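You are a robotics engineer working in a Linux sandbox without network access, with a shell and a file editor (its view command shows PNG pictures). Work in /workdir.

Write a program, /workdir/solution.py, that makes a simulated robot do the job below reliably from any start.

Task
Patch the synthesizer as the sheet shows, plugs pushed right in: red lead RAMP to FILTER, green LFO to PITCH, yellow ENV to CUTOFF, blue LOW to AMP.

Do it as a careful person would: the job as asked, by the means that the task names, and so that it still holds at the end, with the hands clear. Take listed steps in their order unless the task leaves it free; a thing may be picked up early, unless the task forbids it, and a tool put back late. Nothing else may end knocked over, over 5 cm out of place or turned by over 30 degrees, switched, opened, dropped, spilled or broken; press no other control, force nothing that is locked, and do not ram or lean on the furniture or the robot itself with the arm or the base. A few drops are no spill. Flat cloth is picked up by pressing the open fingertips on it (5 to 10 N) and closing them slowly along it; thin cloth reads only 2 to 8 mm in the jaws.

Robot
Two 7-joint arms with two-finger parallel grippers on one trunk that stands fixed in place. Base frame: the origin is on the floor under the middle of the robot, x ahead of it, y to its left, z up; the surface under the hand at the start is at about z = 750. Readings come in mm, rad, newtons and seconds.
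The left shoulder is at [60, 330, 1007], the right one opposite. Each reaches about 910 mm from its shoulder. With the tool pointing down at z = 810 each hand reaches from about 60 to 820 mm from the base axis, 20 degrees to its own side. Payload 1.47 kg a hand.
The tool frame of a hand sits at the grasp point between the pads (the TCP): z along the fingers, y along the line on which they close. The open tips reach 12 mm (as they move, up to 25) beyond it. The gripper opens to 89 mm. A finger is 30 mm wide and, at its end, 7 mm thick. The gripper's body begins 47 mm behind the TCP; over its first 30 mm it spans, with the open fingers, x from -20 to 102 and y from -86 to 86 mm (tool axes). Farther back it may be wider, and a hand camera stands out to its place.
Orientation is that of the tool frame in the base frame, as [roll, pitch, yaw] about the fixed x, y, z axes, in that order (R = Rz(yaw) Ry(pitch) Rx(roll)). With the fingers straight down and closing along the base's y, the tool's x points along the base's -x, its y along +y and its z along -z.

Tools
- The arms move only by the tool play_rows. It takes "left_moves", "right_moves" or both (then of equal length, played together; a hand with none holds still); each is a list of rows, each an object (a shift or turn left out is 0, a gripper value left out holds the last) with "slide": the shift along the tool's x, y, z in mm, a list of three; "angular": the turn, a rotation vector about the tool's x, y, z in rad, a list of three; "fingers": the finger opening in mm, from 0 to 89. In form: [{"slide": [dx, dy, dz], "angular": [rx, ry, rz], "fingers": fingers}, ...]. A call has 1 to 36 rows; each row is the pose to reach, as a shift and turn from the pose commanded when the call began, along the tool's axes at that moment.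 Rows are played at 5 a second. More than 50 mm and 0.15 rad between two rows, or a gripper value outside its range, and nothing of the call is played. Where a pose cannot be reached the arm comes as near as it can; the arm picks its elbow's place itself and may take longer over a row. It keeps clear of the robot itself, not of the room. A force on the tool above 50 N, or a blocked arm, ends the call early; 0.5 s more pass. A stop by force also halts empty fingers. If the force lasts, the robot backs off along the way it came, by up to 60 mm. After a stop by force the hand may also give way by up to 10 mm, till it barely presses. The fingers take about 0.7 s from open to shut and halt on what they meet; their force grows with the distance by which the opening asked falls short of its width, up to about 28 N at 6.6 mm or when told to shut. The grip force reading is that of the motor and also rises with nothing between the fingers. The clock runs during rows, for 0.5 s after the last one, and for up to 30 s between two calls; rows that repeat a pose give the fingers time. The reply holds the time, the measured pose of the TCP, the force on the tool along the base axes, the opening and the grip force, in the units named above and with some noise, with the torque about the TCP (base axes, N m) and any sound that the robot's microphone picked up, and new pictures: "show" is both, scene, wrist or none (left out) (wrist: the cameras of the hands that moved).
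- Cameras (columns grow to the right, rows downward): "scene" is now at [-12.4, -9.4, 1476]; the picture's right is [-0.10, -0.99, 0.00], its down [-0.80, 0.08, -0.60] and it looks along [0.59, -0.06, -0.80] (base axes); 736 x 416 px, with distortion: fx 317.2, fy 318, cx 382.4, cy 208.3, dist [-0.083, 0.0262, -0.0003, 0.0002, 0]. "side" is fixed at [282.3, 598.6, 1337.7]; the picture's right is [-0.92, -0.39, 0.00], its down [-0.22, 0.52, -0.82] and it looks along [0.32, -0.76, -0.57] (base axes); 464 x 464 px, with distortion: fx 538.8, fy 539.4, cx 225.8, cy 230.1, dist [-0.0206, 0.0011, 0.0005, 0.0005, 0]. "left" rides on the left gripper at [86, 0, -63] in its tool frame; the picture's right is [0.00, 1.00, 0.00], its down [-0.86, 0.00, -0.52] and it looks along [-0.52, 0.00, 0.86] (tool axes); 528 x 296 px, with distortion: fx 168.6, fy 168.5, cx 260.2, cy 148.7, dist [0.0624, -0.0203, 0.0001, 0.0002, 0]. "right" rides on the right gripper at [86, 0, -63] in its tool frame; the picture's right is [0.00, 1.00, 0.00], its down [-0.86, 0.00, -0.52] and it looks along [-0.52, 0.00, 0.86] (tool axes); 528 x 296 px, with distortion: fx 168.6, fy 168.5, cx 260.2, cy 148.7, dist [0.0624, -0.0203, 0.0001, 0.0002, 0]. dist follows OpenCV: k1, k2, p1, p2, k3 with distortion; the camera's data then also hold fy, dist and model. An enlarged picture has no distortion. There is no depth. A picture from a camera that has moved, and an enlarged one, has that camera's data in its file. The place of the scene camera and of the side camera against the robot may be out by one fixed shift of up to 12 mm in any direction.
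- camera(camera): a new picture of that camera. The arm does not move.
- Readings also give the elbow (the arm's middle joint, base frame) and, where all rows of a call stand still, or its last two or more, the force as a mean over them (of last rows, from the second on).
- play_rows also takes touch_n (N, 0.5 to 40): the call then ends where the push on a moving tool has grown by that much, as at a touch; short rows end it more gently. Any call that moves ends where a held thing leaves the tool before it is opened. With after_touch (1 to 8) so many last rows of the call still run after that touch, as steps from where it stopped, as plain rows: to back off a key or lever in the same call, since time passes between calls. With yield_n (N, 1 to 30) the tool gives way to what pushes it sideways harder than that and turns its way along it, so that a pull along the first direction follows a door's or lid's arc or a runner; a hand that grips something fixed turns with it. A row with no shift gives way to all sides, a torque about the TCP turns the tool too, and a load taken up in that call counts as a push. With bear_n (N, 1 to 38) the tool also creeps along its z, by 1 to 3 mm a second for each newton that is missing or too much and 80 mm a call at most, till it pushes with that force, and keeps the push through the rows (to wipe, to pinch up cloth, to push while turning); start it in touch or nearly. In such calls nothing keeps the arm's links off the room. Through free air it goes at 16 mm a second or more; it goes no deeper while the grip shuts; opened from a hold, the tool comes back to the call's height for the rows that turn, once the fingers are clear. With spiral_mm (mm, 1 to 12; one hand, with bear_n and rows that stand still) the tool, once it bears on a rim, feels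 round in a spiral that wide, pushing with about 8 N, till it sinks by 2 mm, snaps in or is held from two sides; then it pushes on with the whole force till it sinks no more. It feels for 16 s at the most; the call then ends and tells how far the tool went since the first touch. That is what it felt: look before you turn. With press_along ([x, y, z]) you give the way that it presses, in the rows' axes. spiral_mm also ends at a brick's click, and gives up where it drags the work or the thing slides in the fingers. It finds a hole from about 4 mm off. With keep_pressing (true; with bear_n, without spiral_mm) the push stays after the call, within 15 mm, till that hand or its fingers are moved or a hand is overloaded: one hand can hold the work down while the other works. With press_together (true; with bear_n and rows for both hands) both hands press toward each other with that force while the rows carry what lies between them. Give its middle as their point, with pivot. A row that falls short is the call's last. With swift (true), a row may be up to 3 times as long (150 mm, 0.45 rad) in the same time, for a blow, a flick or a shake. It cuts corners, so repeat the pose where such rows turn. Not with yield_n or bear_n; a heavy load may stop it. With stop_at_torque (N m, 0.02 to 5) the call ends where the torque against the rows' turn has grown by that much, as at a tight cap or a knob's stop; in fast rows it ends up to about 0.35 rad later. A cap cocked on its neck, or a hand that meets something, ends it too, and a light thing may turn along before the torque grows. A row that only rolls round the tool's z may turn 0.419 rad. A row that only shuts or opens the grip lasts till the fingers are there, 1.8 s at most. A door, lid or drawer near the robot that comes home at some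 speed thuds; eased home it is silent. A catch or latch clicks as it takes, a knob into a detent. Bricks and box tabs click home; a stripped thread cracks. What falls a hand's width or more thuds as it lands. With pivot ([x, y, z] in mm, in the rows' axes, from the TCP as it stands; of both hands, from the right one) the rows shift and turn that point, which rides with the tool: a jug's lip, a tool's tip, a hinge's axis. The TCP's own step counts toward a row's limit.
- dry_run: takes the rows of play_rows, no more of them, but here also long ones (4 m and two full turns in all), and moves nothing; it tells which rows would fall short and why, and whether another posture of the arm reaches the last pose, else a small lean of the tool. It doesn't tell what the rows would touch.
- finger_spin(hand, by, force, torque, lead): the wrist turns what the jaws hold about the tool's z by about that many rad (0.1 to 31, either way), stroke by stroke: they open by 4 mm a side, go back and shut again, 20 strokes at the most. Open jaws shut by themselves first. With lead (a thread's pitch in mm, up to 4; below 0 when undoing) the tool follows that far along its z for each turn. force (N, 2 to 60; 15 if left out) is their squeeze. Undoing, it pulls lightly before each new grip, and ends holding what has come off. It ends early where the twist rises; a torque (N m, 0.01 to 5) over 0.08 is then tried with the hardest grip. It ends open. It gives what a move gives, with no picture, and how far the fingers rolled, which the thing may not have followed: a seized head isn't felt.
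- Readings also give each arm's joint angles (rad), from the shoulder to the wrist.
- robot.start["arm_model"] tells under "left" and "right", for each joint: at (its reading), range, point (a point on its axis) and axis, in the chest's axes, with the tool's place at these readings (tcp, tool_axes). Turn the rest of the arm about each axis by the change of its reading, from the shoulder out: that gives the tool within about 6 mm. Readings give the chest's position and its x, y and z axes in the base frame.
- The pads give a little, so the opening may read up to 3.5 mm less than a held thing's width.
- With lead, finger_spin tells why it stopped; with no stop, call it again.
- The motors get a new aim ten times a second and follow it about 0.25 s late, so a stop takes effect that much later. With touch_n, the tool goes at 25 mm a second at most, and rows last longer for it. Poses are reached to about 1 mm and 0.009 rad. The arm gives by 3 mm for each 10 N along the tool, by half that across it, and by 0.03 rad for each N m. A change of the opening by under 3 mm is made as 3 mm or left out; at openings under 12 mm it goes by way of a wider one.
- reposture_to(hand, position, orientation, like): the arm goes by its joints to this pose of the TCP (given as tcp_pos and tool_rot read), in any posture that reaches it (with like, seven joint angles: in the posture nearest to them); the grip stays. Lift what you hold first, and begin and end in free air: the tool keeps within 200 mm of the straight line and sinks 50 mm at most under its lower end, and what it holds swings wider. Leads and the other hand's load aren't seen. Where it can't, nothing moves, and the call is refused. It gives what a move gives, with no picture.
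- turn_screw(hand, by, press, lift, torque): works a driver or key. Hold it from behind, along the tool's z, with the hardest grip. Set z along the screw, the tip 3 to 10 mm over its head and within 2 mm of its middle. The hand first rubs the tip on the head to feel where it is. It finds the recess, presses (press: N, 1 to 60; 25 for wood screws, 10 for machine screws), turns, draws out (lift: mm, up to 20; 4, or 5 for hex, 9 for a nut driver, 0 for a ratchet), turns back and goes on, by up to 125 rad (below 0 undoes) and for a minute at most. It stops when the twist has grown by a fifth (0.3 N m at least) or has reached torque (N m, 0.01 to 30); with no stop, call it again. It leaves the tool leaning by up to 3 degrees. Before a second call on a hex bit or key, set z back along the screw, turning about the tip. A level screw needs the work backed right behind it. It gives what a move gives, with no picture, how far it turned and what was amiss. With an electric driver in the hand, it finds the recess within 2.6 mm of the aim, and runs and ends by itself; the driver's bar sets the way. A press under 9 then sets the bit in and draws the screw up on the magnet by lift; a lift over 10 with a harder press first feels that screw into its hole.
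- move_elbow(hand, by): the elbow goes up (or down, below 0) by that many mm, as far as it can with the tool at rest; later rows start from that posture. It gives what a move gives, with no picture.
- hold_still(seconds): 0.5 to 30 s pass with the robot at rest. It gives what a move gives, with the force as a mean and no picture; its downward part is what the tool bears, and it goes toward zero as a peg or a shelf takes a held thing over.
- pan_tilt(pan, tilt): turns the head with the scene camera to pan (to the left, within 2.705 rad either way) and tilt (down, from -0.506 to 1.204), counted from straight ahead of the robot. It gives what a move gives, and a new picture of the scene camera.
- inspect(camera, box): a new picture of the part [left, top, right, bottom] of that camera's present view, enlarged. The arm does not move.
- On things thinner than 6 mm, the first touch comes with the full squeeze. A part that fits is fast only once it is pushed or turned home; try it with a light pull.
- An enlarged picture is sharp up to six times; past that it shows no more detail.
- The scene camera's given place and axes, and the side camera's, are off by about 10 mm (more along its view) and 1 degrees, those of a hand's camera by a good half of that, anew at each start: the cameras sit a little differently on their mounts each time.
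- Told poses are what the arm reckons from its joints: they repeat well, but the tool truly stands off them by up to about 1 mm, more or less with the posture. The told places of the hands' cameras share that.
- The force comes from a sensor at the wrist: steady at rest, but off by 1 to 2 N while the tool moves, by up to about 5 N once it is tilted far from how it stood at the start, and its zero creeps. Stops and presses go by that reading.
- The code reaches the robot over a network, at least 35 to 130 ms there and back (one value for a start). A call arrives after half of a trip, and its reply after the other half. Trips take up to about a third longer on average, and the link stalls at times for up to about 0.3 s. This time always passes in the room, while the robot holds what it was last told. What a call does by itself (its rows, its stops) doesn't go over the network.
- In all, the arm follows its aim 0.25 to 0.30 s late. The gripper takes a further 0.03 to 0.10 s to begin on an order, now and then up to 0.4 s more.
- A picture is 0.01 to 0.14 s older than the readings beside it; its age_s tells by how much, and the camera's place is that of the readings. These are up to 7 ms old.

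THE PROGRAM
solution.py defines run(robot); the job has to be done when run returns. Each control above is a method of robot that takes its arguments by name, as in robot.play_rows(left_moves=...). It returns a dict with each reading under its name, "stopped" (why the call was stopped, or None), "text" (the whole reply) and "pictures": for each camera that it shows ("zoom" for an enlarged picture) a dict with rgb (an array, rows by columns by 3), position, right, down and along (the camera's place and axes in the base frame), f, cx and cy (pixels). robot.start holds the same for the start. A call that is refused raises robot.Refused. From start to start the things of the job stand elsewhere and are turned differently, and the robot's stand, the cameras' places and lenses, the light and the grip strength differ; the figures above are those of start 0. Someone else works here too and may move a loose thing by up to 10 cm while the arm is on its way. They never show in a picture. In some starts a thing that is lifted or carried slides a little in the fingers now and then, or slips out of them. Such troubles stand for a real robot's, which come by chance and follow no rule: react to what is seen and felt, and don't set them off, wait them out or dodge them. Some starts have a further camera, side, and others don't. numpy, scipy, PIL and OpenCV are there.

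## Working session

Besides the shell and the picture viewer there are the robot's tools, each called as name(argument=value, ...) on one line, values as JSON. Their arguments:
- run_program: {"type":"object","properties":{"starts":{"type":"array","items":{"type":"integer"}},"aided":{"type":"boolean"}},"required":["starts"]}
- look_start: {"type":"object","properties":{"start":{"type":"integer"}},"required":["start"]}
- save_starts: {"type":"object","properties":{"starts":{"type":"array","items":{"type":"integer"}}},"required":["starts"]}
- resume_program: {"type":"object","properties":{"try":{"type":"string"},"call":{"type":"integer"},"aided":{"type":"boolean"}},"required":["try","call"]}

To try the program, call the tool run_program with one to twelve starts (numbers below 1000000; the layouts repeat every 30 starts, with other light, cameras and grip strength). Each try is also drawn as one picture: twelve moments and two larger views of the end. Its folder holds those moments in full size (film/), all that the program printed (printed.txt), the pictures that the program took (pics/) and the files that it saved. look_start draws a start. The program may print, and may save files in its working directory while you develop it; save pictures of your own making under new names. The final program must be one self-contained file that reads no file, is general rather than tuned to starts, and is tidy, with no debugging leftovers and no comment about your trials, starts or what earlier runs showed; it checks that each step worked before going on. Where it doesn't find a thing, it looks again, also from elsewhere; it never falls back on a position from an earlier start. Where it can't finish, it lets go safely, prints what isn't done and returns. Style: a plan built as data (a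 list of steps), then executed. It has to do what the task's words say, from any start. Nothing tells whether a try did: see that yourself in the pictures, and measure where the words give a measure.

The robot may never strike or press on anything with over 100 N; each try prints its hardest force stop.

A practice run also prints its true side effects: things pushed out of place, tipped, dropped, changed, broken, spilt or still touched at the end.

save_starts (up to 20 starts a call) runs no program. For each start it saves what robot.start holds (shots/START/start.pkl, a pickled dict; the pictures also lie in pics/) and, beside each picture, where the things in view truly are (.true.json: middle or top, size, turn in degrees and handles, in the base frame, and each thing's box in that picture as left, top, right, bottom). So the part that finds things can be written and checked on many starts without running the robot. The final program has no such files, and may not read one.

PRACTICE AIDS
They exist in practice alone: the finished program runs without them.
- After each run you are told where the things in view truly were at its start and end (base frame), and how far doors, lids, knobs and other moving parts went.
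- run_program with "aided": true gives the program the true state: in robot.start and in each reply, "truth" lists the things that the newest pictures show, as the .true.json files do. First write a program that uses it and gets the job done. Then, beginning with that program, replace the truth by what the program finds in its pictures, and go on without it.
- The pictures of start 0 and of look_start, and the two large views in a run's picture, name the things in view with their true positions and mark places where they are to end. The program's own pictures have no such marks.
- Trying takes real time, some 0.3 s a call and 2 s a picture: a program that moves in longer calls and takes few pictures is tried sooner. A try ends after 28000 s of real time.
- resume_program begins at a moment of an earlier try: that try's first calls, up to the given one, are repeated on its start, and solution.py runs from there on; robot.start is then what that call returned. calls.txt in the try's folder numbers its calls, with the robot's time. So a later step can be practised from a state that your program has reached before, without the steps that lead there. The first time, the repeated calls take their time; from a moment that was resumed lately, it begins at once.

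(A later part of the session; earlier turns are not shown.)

View /workdir/tmp/ov0.png

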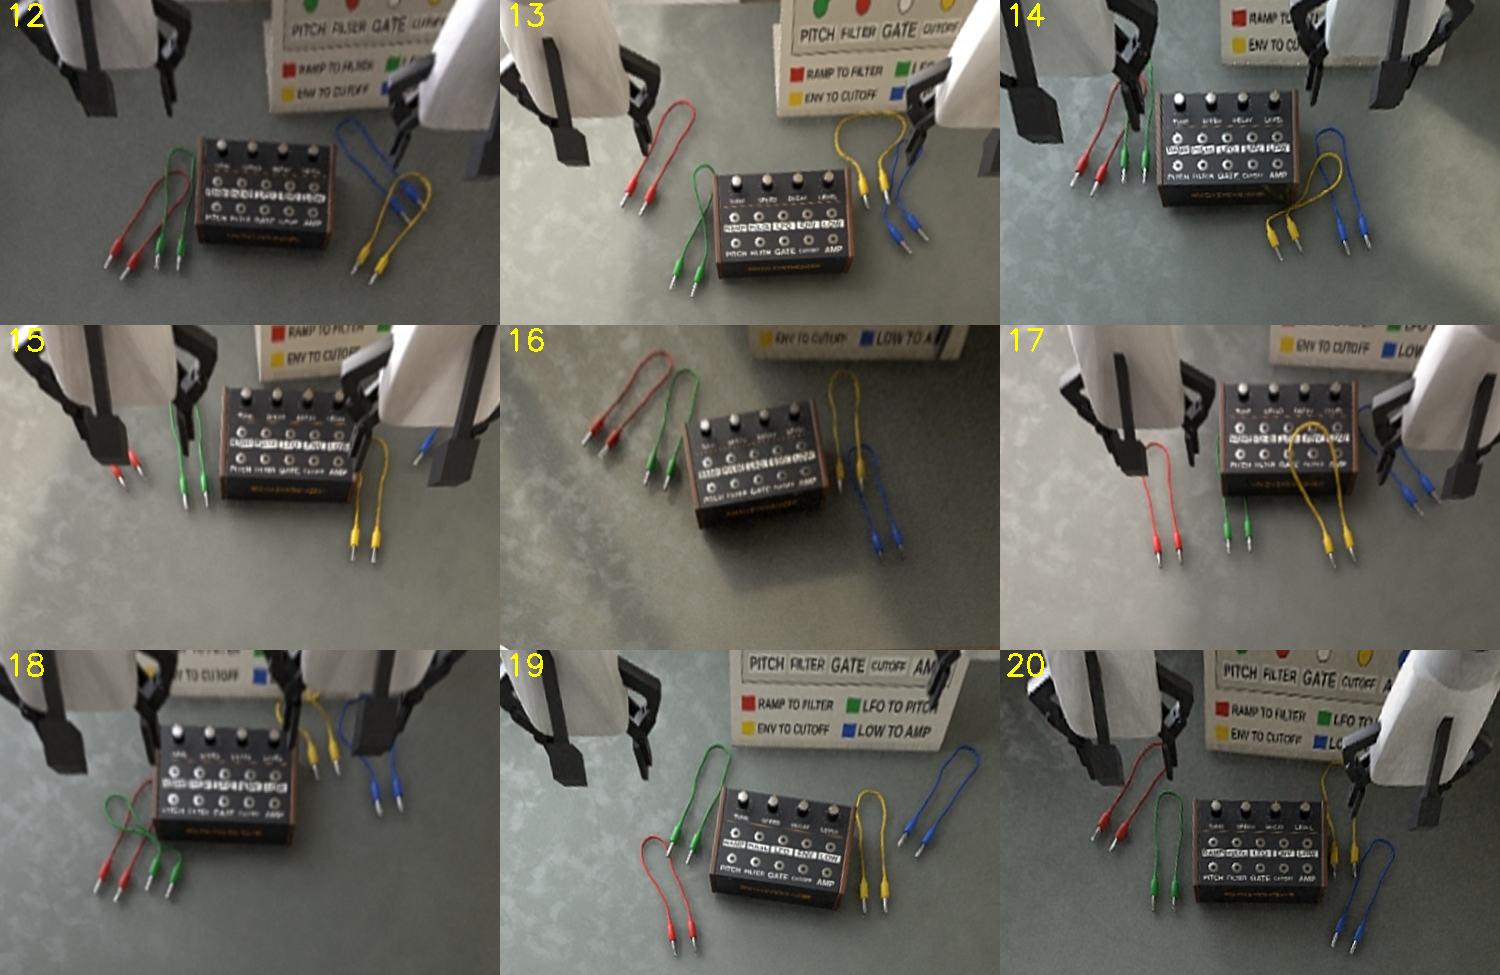

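View /workdir/tmp/ov1.png

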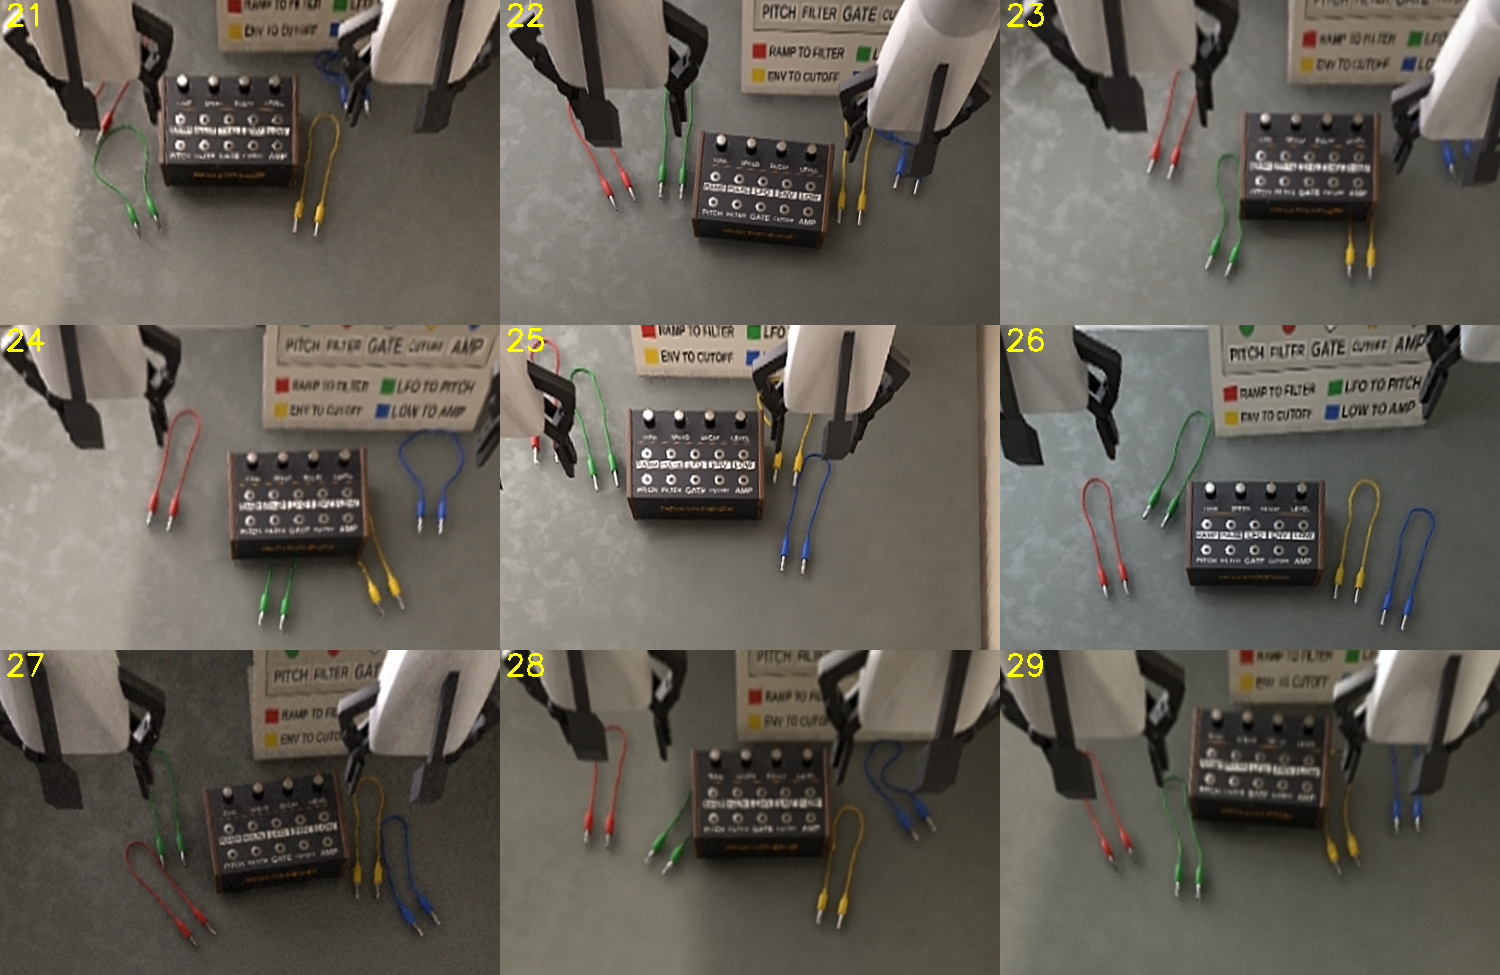

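```bash
cd /workdir; cat > solution.py <<'E'
import numpy as np, pickle, os, time
from scipy.spatial.transform import Rotation as Rot
def pose(r,h):
    return np.array(r[h+'_tcp_pos'],float), Rot.from_euler('xyz',r[h+'_tool_rot']).as_matrix()
def run(robot):
    print(os.getcwd())
    st=robot.start
    print(st.get('truth'))
    last=[st]
    def move(h,p,R,f=None):
        p0,R0=pose(last[0],h)
        d=R0.T@(np.array(p)-p0); w=Rot.from_matrix(R0.T@R).as_rotvec()
        n=int(max(np.linalg.norm(d)/40,np.linalg.norm(w)/0.12))+1
        rows=[dict(slide=list(d*(i+1)/n),angular=list(w*(i+1)/n)) for i in range(n)]
        if f is not None:
            for r in rows: r['fingers']=f
        rows+= [rows[-1]]*3
        last[0]=robot.play_rows(**{h+'_moves':rows})
        print(last[0]['text'])
    D=np.diag([-1.,1,-1])
    log=[]
    def keep(r):
        log.append(r); print(r['text']); print({k:(v if k!='rgb' else v.shape) for p in r['pictures'].values() for k,v in p.items()})
    move('left',[400,330,1000],D)
    keep(robot.inspect(camera='scene',box=[300,150,480,280]))
    move('right',[520,-92,900],D)
    keep(robot.camera(camera='right'))
    keep(robot.inspect(camera='right',box=[140,30,390,190]))
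    move('right',[500,-300,950],D)
    move('left',[500,190,850],D,30)
    keep(robot.camera(camera='left'))
    keep(robot.inspect(camera='left',box=[200,40,320,140]))
    keep(robot.camera(camera='side'))
    keep(robot.camera(camera='scene'))
    move('left',[450,100,950],D,14)
    Rr=Rot.from_euler('z',np.pi/2).as_matrix()@Rot.from_euler('y',-1.0).as_matrix()@D
    move('right',[450,-130,1000],Rr,89)
    keep(robot.camera(camera='right'))
    keep(robot.camera(camera='side'))
    keep(robot.camera(camera='scene'))
    print(robot.dry_run(left_moves=[dict(slide=[-600,0,0])]))
    pickle.dump(log,open('log.pkl','wb'))
E
```

```text
(no output)
```

run_program(starts=[0], aided=true)

```text
start 0: the program ran to its end; ended at 16 s after 17 calls; force stops 0; side effects: none; picture: runs/003_start0/film.png
truly, at the start (base frame, mm): red patch lead middle [630.0, 198.0, 753.0]; red plug middle [500.0, 211.0, 757.0], turned 94.0 degrees; red plug middle [502.0, 170.0, 757.0], turned 94.0 degrees; green patch lead middle [491.0, 71.0, 753.0]; green plug middle [379.0, 50.0, 757.0], turned 89.0 degrees; green plug middle [378.0, 8.0, 757.0], turned 89.0 degrees; yellow patch lead middle [658.0, -267.0, 753.0]; yellow plug middle [530.0, -249.0, 757.0], turned 90.0 degrees; yellow plug middle [530.0, -291.0, 757.0], turned 90.0 degrees; blue patch lead middle [694.0, -401.0, 753.0]; blue plug middle [571.0, -355.0, 757.0], turned 78.0 degrees; blue plug middle [562.0, -396.0, 757.0], turned 79.0 degrees; synthesizer level knob middle [581.0, -176.0, 814.0], turned to 135.0 degrees (shut 0.0, open 270.0); synthesizer decay knob middle [581.0, -120.0, 814.0], turned to 135.0 degrees (shut 0.0, open 270.0); synthesizer tune knob middle [580.0, -8.0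, 814.0], turned to 135.0 degrees (shut 0.0, open 270.0); patch synthesizer middle [525.0, -92.0, 779.0], turned -90.0 degrees
truly, at the end (base frame, mm): red patch lead middle [630.0, 198.0, 753.0]; red plug middle [500.0, 211.0, 757.0], turned 94.0 degrees; red plug middle [502.0, 170.0, 757.0], turned 94.0 degrees; green patch lead middle [491.0, 71.0, 753.0]; green plug middle [379.0, 50.0, 757.0], turned 89.0 degrees; green plug middle [378.0, 8.0, 757.0], turned 89.0 degrees; yellow patch lead middle [658.0, -267.0, 753.0]; yellow plug middle [530.0, -249.0, 757.0], turned 90.0 degrees; yellow plug middle [530.0, -291.0, 757.0], turned 90.0 degrees; blue patch lead middle [694.0, -401.0, 753.0]; blue plug middle [571.0, -355.0, 757.0], turned 78.0 degrees; blue plug middle [562.0, -396.0, 757.0], turned 79.0 degrees; synthesizer level knob middle [581.0, -176.0, 814.0], turned to 135.0 degrees (shut 0.0, open 270.0); synthesizer decay knob middle [581.0, -120.0, 814.0], turned to 135.0 degrees (shut 0.0, open 270.0); synthesizer tune knob middle [580.0, -8.0, 814.0], turned to 135.0 degrees (shut 0.0, open 270.0); patch synthesizer middle [525.0, -92.0, 779.0], turned -90.0 degrees
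truly, parts that move: synthesizer level knob turns from 0 (shut) to 270 (open) degrees: 135 at the start, 135 to 135 on the way, 135 at the end; synthesizer decay knob turns from 0 (shut) to 270 (open) degrees: 135 at the start, 135 to 135 on the way, 135 at the end; synthesizer tune knob turns from 0 (shut) to 270 (open) degrees: 135 at the start, 135 to 135 on the way, 135 at the end; synthesizer speed knob turns from 0 (shut) to 270 (open) degrees: 135 at the start, 135 to 135 on the way, 135 at the end
 'red plug', 'centre': [500.0, 211.0, 757.0], 'size': [14.0, 14.0, 73.0], 'yaw': 94.0, 'tilt': 90, 'foot_top_z': [750.0, 764.0]}, {'name': 'red plug', 'centre': [502.0, 170.0, 757.0], 'size': [14.0, 14.0, 73.0], 'yaw': 94.0, 'tilt': 90, 'foot_top_z': [750.0, 764.0]}, {'name': 'green patch lead', 'centre': [491.0, 71.0, 753.0], 'corners': [[413.0, 49.0, 757.0], [413.0, 8.0, 757.0], [568.0, 93.0, 752.0], [555.0, 118.0, 752.0]], 'top_z': 757.0}, {'name': 'green plug', 'centre': [379.0, 50.0, 757.0], 'size': [14.0, 14.0, 73.0], 'yaw': 89.0, 'tilt': 90, 'foot_top_z': [750.0, 764.0]}, {'name': 'green plug', 'centre': [378.0, 8.0, 757.0], 'size': [14.0, 14.0, 73.0], 'yaw': 89.0, 'tilt': 90, 'foot_top_z': [750.0, 764.0]}, {'name': 'yellow patch lead', 'centre': [658.0, -267.0, 753.0], 'corners': [[565.0, -249.0, 757.0], [565.0, -291.0, 757.0], [723.0, -291.0, 752.0], [727.0, -241.0, 752.0]], 'top_z': 757.0}, {'name': 'yellow plug', 'centre': [530.0, -249.0, 757.0], 'size': [14.0, 14.0, 73.0], 'yaw': 90.0, 'tilt': 90, 'foot_top_z': [750.0, 764.0]}, {'name': 'yellow plug', 'centre': [530.0, -291.0, 757.0], 'size': [14.0, 14.0, 73.0], 'yaw': 90.0, 'tilt': 90, 'foot_top_z': [750.0, 764.0]}, {'name': 'blue patch lead', 'centre': [694.0, -401.0, 753.0], 'corners': [[596.0, -403.0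, 757.0], [766.0, -435.0, 752.0], [773.0, -399.0, 752.0], [604.0, -362.0, 757.0]], 'top_z': 757.0}, {'name': 'blue plug', 'centre': [571.0, -355.0, 757.0], 'size': [14.0, 14.0, 73.0], 'yaw': 78.0, 'tilt': 90, 'foot_top_z': [750.0, 764.0]}, {'name': 'blue plug', 'centre': [562.0, -396.0, 757.0], 'size': [14.0, 14.0, 73.0], 'yaw': 79.0, 'tilt': 90, 'foot_top_z': [750.0, 764.0]}, {'name': 'synthesizer level knob', 'centre': [581.0, -176.0, 814.0], 'handles': [[581.0, -176.0, 816.0]], 'moves': 'turns', 'axis': [0.0, 0.0, -1.0], 'pivot': [581.0, -176.0, 806.0], 'now': 135.0, 'shut_open': [0.0, 270.0]}, {'name': 'synthesizer decay knob', 'centre': [581.0, -120.0, 814.0], 'handles': [[581.0, -120.0, 816.0]], 'moves': 'turns', 'axis': [0.0, 0.0, -1.0], 'pivot': [581.0, -120.0, 806.0], 'now': 135.0, 'shut_open': [0.0, 270.0]}, {'name': 'synthesizer tune knob', 'centre': [580.0, -8.0, 814.0], 'handles': [[580.0, -8.0, 816.0]], 'moves': 'turns', 'axis': [0.0, 0.0, -1.0], 'pivot': [580.0, -8.0, 806.0], 'now': 135.0, 'shut_open': [0.0, 270.0]}, {'name': 'patch synthesizer', 'centre': [525.0, -92.0, 779.0], 'size': [258.0, 169.0, 58.0], 'yaw': -90.0, 'tilt': 0, 'foot_top_z': [750.0, 808.0]}], 'pictures': {}}
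```

```bash
cd /workdir; ls -R runs/003_start0; cat runs/003_start0/calls.txt | cut -c1-200; grep -v '^\[{' runs/003_start0/printed.txt | cut -c1-600 | head -80; tail -c 6000 runs/003_start0/printed.txt | head -c 1500
```

```text
runs/003_start0:
calls.txt
film
film.png
log.pkl
pics
printed.txt
solution.py

runs/003_start0/film:
00_0s.png
01_5s.png
02_5s.png
03_10s.png
04_10s.png
05_11s.png
06_11s.png
07_16s.png
08_16s.png
09_16s.png
10_16s.png
11_16s.png

runs/003_start0/pics:
000_left.json
000_left.png
000_right.json
000_right.png
000_scene.json
000_scene.png
000_side.json
000_side.png
002_zoom.json
002_zoom.png
005_right.json
005_right.png
006_zoom.json
006_zoom.png
009_left.json
009_left.png
011_zoom.json
011_zoom.png
012_side.json
012_side.png
013_scene.json
013_scene.png
017_right.json
017_right.png
018_side.json
018_side.png
019_scene.json
019_scene.png
1 2.6 s play_rows
2 2.7 s inspect
3 5.3 s play_rows
4 5.4 s camera
5 5.5 s inspect
6 7.9 s play_rows
7 10.3 s play_rows
8 10.4 s camera
9 10.5 s inspect
10 10.6 s camera
11 10.6 s camera
12 12.7 s play_rows
13 15.7 s play_rows
14 15.8 s camera
15 15.8 s camera
16 15.9 s camera
17 16.0 s dry_run
/workdir/runs/003_start0
time: 2.6
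left_tcp_pos: [399.8, 330.0, 999.8]
left_tool_rot: [3.142, 0.002, -3.14]
left_wrist_force: [0.1, -0.1, 0.1]
left_mean force: [0.3, 0.37, -0.12]
left_wrist_torque: [0.02, 0.02, 0.0]
left_opening: 88.8
left_grasp_force: 0.1
left_joint angles: [0.511, -0.517, -0.428, 2.384, -0.218, 1.243, -2.936]
left_elbow: [-20.1, 399.9, 1284.9]
right_tcp_pos: [457.0, -303.6, 1047.9]
right_tool_rot: [-3.141, 0.0, -3.142]
right_wrist_force: [-0.1, -0.1, 0.2]
right_mean force: [-0.15, -0.04, 0.09]
right_wrist_torque: [0.01, -0.02, 0.0]
right_opening: 88.8
right_grasp_force: 0.0
right_joint angles: [1.119, -0.464, -0.859, 2.079, -0.353, 1.391, -2.758]
right_elbow: [51.9, -437.9, 1284.1]
left joints allow a turn about the tool's z of: [1.222, -6.283]
chest position: [-0.1, -0.1, 1006.8]
chest axes: [[1.0, 0.0, 0.0], [0.0, 1.0, 0.0], [0.0, 0.0, 1.0]]
head pan, tilt: [-0.105, 0.93]
3.17 times; it has an f, cx and cy of its own
{'position': array([ -12.4,   -9.4, 1476. ]), 'right': array([-0.1048, -0.9945,  0.    ]), 'down': array([-0.7972,  0.084 , -0.5979]), 'along': array([ 0.5946, -0.0627, -0.8016]), 'f': 1006.5, 'cx': 343.3, 'cy': 186.2, 'age_s': 0.046, 'rgb': (416, 736, 3)}
time: 5.3
left_tcp_pos: [399.8, 330.2, 999.7]
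left_tool_rot: [3.142, 0.0, -3.14]
left_wrist_force: [0.1, 0.1, -0.1]
left_mean force: [0.15, -0.05, -0.09]
left_wrist_torque: [-0.01, 0.02, -0.01]
left_opening: 88.8
left_grasp_force: 0.0
left_joint angles: [0.511, -0.517, -0.429, 2.384, -0.218, 1.243, -2.936]
left_elbow: [-20.1, 399.9, 1284.9]
right_tcp_pos: [519.8, -92.1, 899.8]
right_tool_rot: [-3.141, 0.0, -3.142]
right_wrist_force: [0.0, -0.5, -0.2]
right_mean force: [0.16, 0.02, -0.12]
right_wrist_torque: [0.07, 0.01, 0.0]
right_opening: 88.8
right_grasp_force: 0.0
right_joint angles: [1.267, 0.337, -0.864, 1.948, 0.305, 0.991, -2.88]
right_elbow: [137.0, -219.0, 1272.1]
right joints allow a turn about the tool's z of: [6.283, -0.175]
chest position: [-0.1, -0.1, 1006.8]
chest axes: [[1.0, 0.0, 0.0], [0.0, 1.0, 0.0], [0.0, 0.0, 1.0]]
head pan, tilt: [-0.105, 0.93]
taken
{'position': array([434.5, -90.9, 962.3]), 'right': array([-2.e-04,  1.e+00, -3.e-04]), 'down': array([8.565e-01, 3.000e-04, 5.161e-01]), 'along': array([ 5.161e-01, -1.000e-04, -8.565e-01]), 'f': 168.6, 'cx': 260.2, 'cy': 148.7, 'fy': 168.5, 'dist': array([ 0.0624, -0.0203,  0.0001,  0.0002,  0.    ]), 'model': 'radial', 'age_s': 0.045, 'rgb': (296, 528, 3)}
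1.89 times; it has an f, cx and cy of its own
{'position': array([434.5, -91. , 962.4]), 'right': array([-2.e-04,  1.e+00, -3.e-04]), 'down': array([8.565e-01, 3.000e-04, 5.161e-01]), 'along': array([ 5.161e-01, -1.000e-04, -8.565e-01]), 'f': 317.9, 'cx': 255.5, 'cy': 218.4, 'age_s': 0.025, 'rgb': (296, 528, 3)}
time: 7.9
left_tcp_pos: [399.9, 329.7, 999.7]
left_tool_rot: [3.142, 0.0, -3.14]
left_wrist_force: [0.0, 0.0, 0.0]
left_mean force: [0.01, -0.05, -0.02]
left_wrist_torque: [0.0, 0.0, -0.01]
left_opening: 88.8
left_grasp_force: 0.1
left_joint angles: [0.511, -0.517, -0.428, 2.384, -0.218, 1.243, -2.936]
left_elbow: [-19.3, 399.2, 1284.9]
right_tcp_pos: [500.3, -300.9, 950.1]
right_tool_rot: [-3.141, 0.0, -3.142]
right_wrist_force: [0.5, -0.4, 0.1]
right_mean force: [0.19, -0.69, 0.32]
right_wrist_torque: [0.06, 0.08, -0.01]
right_opening: 88.8
right_grasp_force: 0.1
right_joint angles: [1.182, -0.161, -1.072, 2.173, -0.164, 1.052, -2.944]
right_elbow: [94.0, -367.8, 1300.2]
right joints allow a turn about the tool's z of: [6.109, -0.698]
chest position: [-0.1, -0.1, 1006.8]
chest axes: [[1.0, 0.0, 0.0], [0.0, 1.0, 0.0], [0.0, 0.0, 1.0]]
head pan, tilt: [-0.105, 0.93]
time: 10.3
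left_tcp_pos: [499.8, 190.0, 850.0]
left_tool_rot: [3.142, -0.002, -3.14]
left_wrist_force: [-0.3, 0.0, 0.0]
002,  0.    ]), 'model': 'radial', 'age_s': 0.047, 'rgb': (416, 736, 3)}
time: 12.7
left_tcp_pos: [449.4, 100.1, 950.0]
left_tool_rot: [-3.14, 0.002, 3.137]
left_wrist_force: [0.1, -0.1, -0.1]
left_mean force: [-0.12, -0.12, 0.27]
left_wrist_torque: [0.02, 0.02, -0.01]
left_opening: 13.5
left_grasp_force: 0.0
left_joint angles: [0.784, -0.042, -0.248, 2.138, -0.01, 1.042, -2.606]
left_elbow: [96.0, 312.1, 1302.0]
right_tcp_pos: [500.5, -300.5, 950.1]
right_tool_rot: [-3.141, 0.0, -3.142]
right_wrist_force: [0.1, -0.5, 0.0]
right_mean force: [0.14, -0.59, -0.1]
right_wrist_torque: [0.07, 0.01, 0.0]
right_opening: 88.8
right_grasp_force: 0.1
right_joint angles: [1.182, -0.161, -1.072, 2.173, -0.162, 1.052, -2.946]
right_elbow: [94.0, -367.8, 1300.2]
left joints allow a turn about the tool's z of: [0.349, -5.585]
chest position: [-0.1, -0.1, 1006.8]
chest axes: [[1.0, 0.0, 0.0], [0.0, 1.0, 0.0], [0.0, 0.0, 1.0]]
head pan, tilt: [-0.105, 0.93]
time: 15.7
left_tcp_pos: [449.4, 100.3, 949.9]
left_tool_rot: [-3.14, 0.002, 3.137]
left_wrist_force: [0.2, 0.1, 0.0]
left_wrist_torque: [-0.01, 0.02, -0.01]
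left_opening: 13.5
left_grasp_force: 0.0
left_joint angles: [0.784, -0.042, -0.248, 2.14, -0.01, 1.04, -2.606]
left_elbow: [96.0, 312.1, 1302.0]
right_tcp_pos: [464.2, -180.7, 985.5]
right_tool_rot: [2.91, 0.691, -2.209]
right_wrist_force: [-0.1, -0.7, 0.0]
right_wrist_torque: [0.07, -0.01, 0.01]
right_opening: 88.8
right_grasp_force: 0.1
right_joint angles: [1.89, -2.019, -1.044, 2.4,
```

```bash
cd /workdir; cat > tmp/mont.py <<'E'
import sys,cv2,numpy as np
# usage: mont.py out cols scale files...
out,cols,sc=sys.argv[1],int(sys.argv[2]),float(sys.argv[3])
ims=[]
for f in sys.argv[4:]:
    im=cv2.imread(f); im=cv2.resize(im,None,fx=sc,fy=sc,interpolation=cv2.INTER_CUBIC if sc>1 else cv2.INTER_AREA)
    cv2.putText(im,f.split('/')[-1][:-4],(3,14),0,0.5,(0,255,255),1); ims.append(im)
rows=[]
for i in range(0,len(ims),cols):
    r=ims[i:i+cols];H=max(m.shape[0] for m in r)
    rows.append(np.hstack([np.pad(m,((0,H-m.shape[0]),(0,0),(0,0))) for m in r]))
W=max(r.shape[1] for r in rows)
cv2.imwrite(out,np.vstack([np.pad(r,((0,0),(0,W-r.shape[1]),(0,0))) for r in rows]))
E
cd runs/003_start0/pics; python3 ../../../tmp/mont.py ../../../tmp/m.png 2 1.3 002_zoom.png 006_zoom.png 009_left.png 011_zoom.png 017_right.png 018_side.png; grep -n -i -A3 "short\|dry\|reach" ../printed.txt | cut -c1-500 | head -30
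```

```text
149:right hand out of reach, approached as far as the arm can: row 12 (row 12: joint 2, 7 at its end (1 is at the shoulder); short by 9.0 mm and 0.122 rad)
150-right joints allow a turn about the tool's z of: [6.283, 0.0]
151-chest position: [-0.1, -0.1, 1006.8]
152-chest axes: [[1.0, 0.0001, 0.0], [-0.0001, 1.0, 0.0], [0.0, 0.0, 1.0]]
--
160:{'stopped': None, 'text': 'left hand would fall short: row 1 (row 1: the arm is stretched; short by 332.0 mm and 0.0 rad; no clear posture reaches the last pose from here)', 'left hand would fall short': 'row 1 (row 1: the arm is stretched; short by 332.0 mm and 0.0 rad; no clear posture reaches the last pose from here)', 'truth': [{'name': 'red patch lead', 'centre': [630.0, 198.0, 753.0], 'corners': [[534.0, 214.0, 757.0], [537.0, 172.0, 757.0], [710.0, 184.0, 752.0], [708.0, 216.0, 752.0]
```

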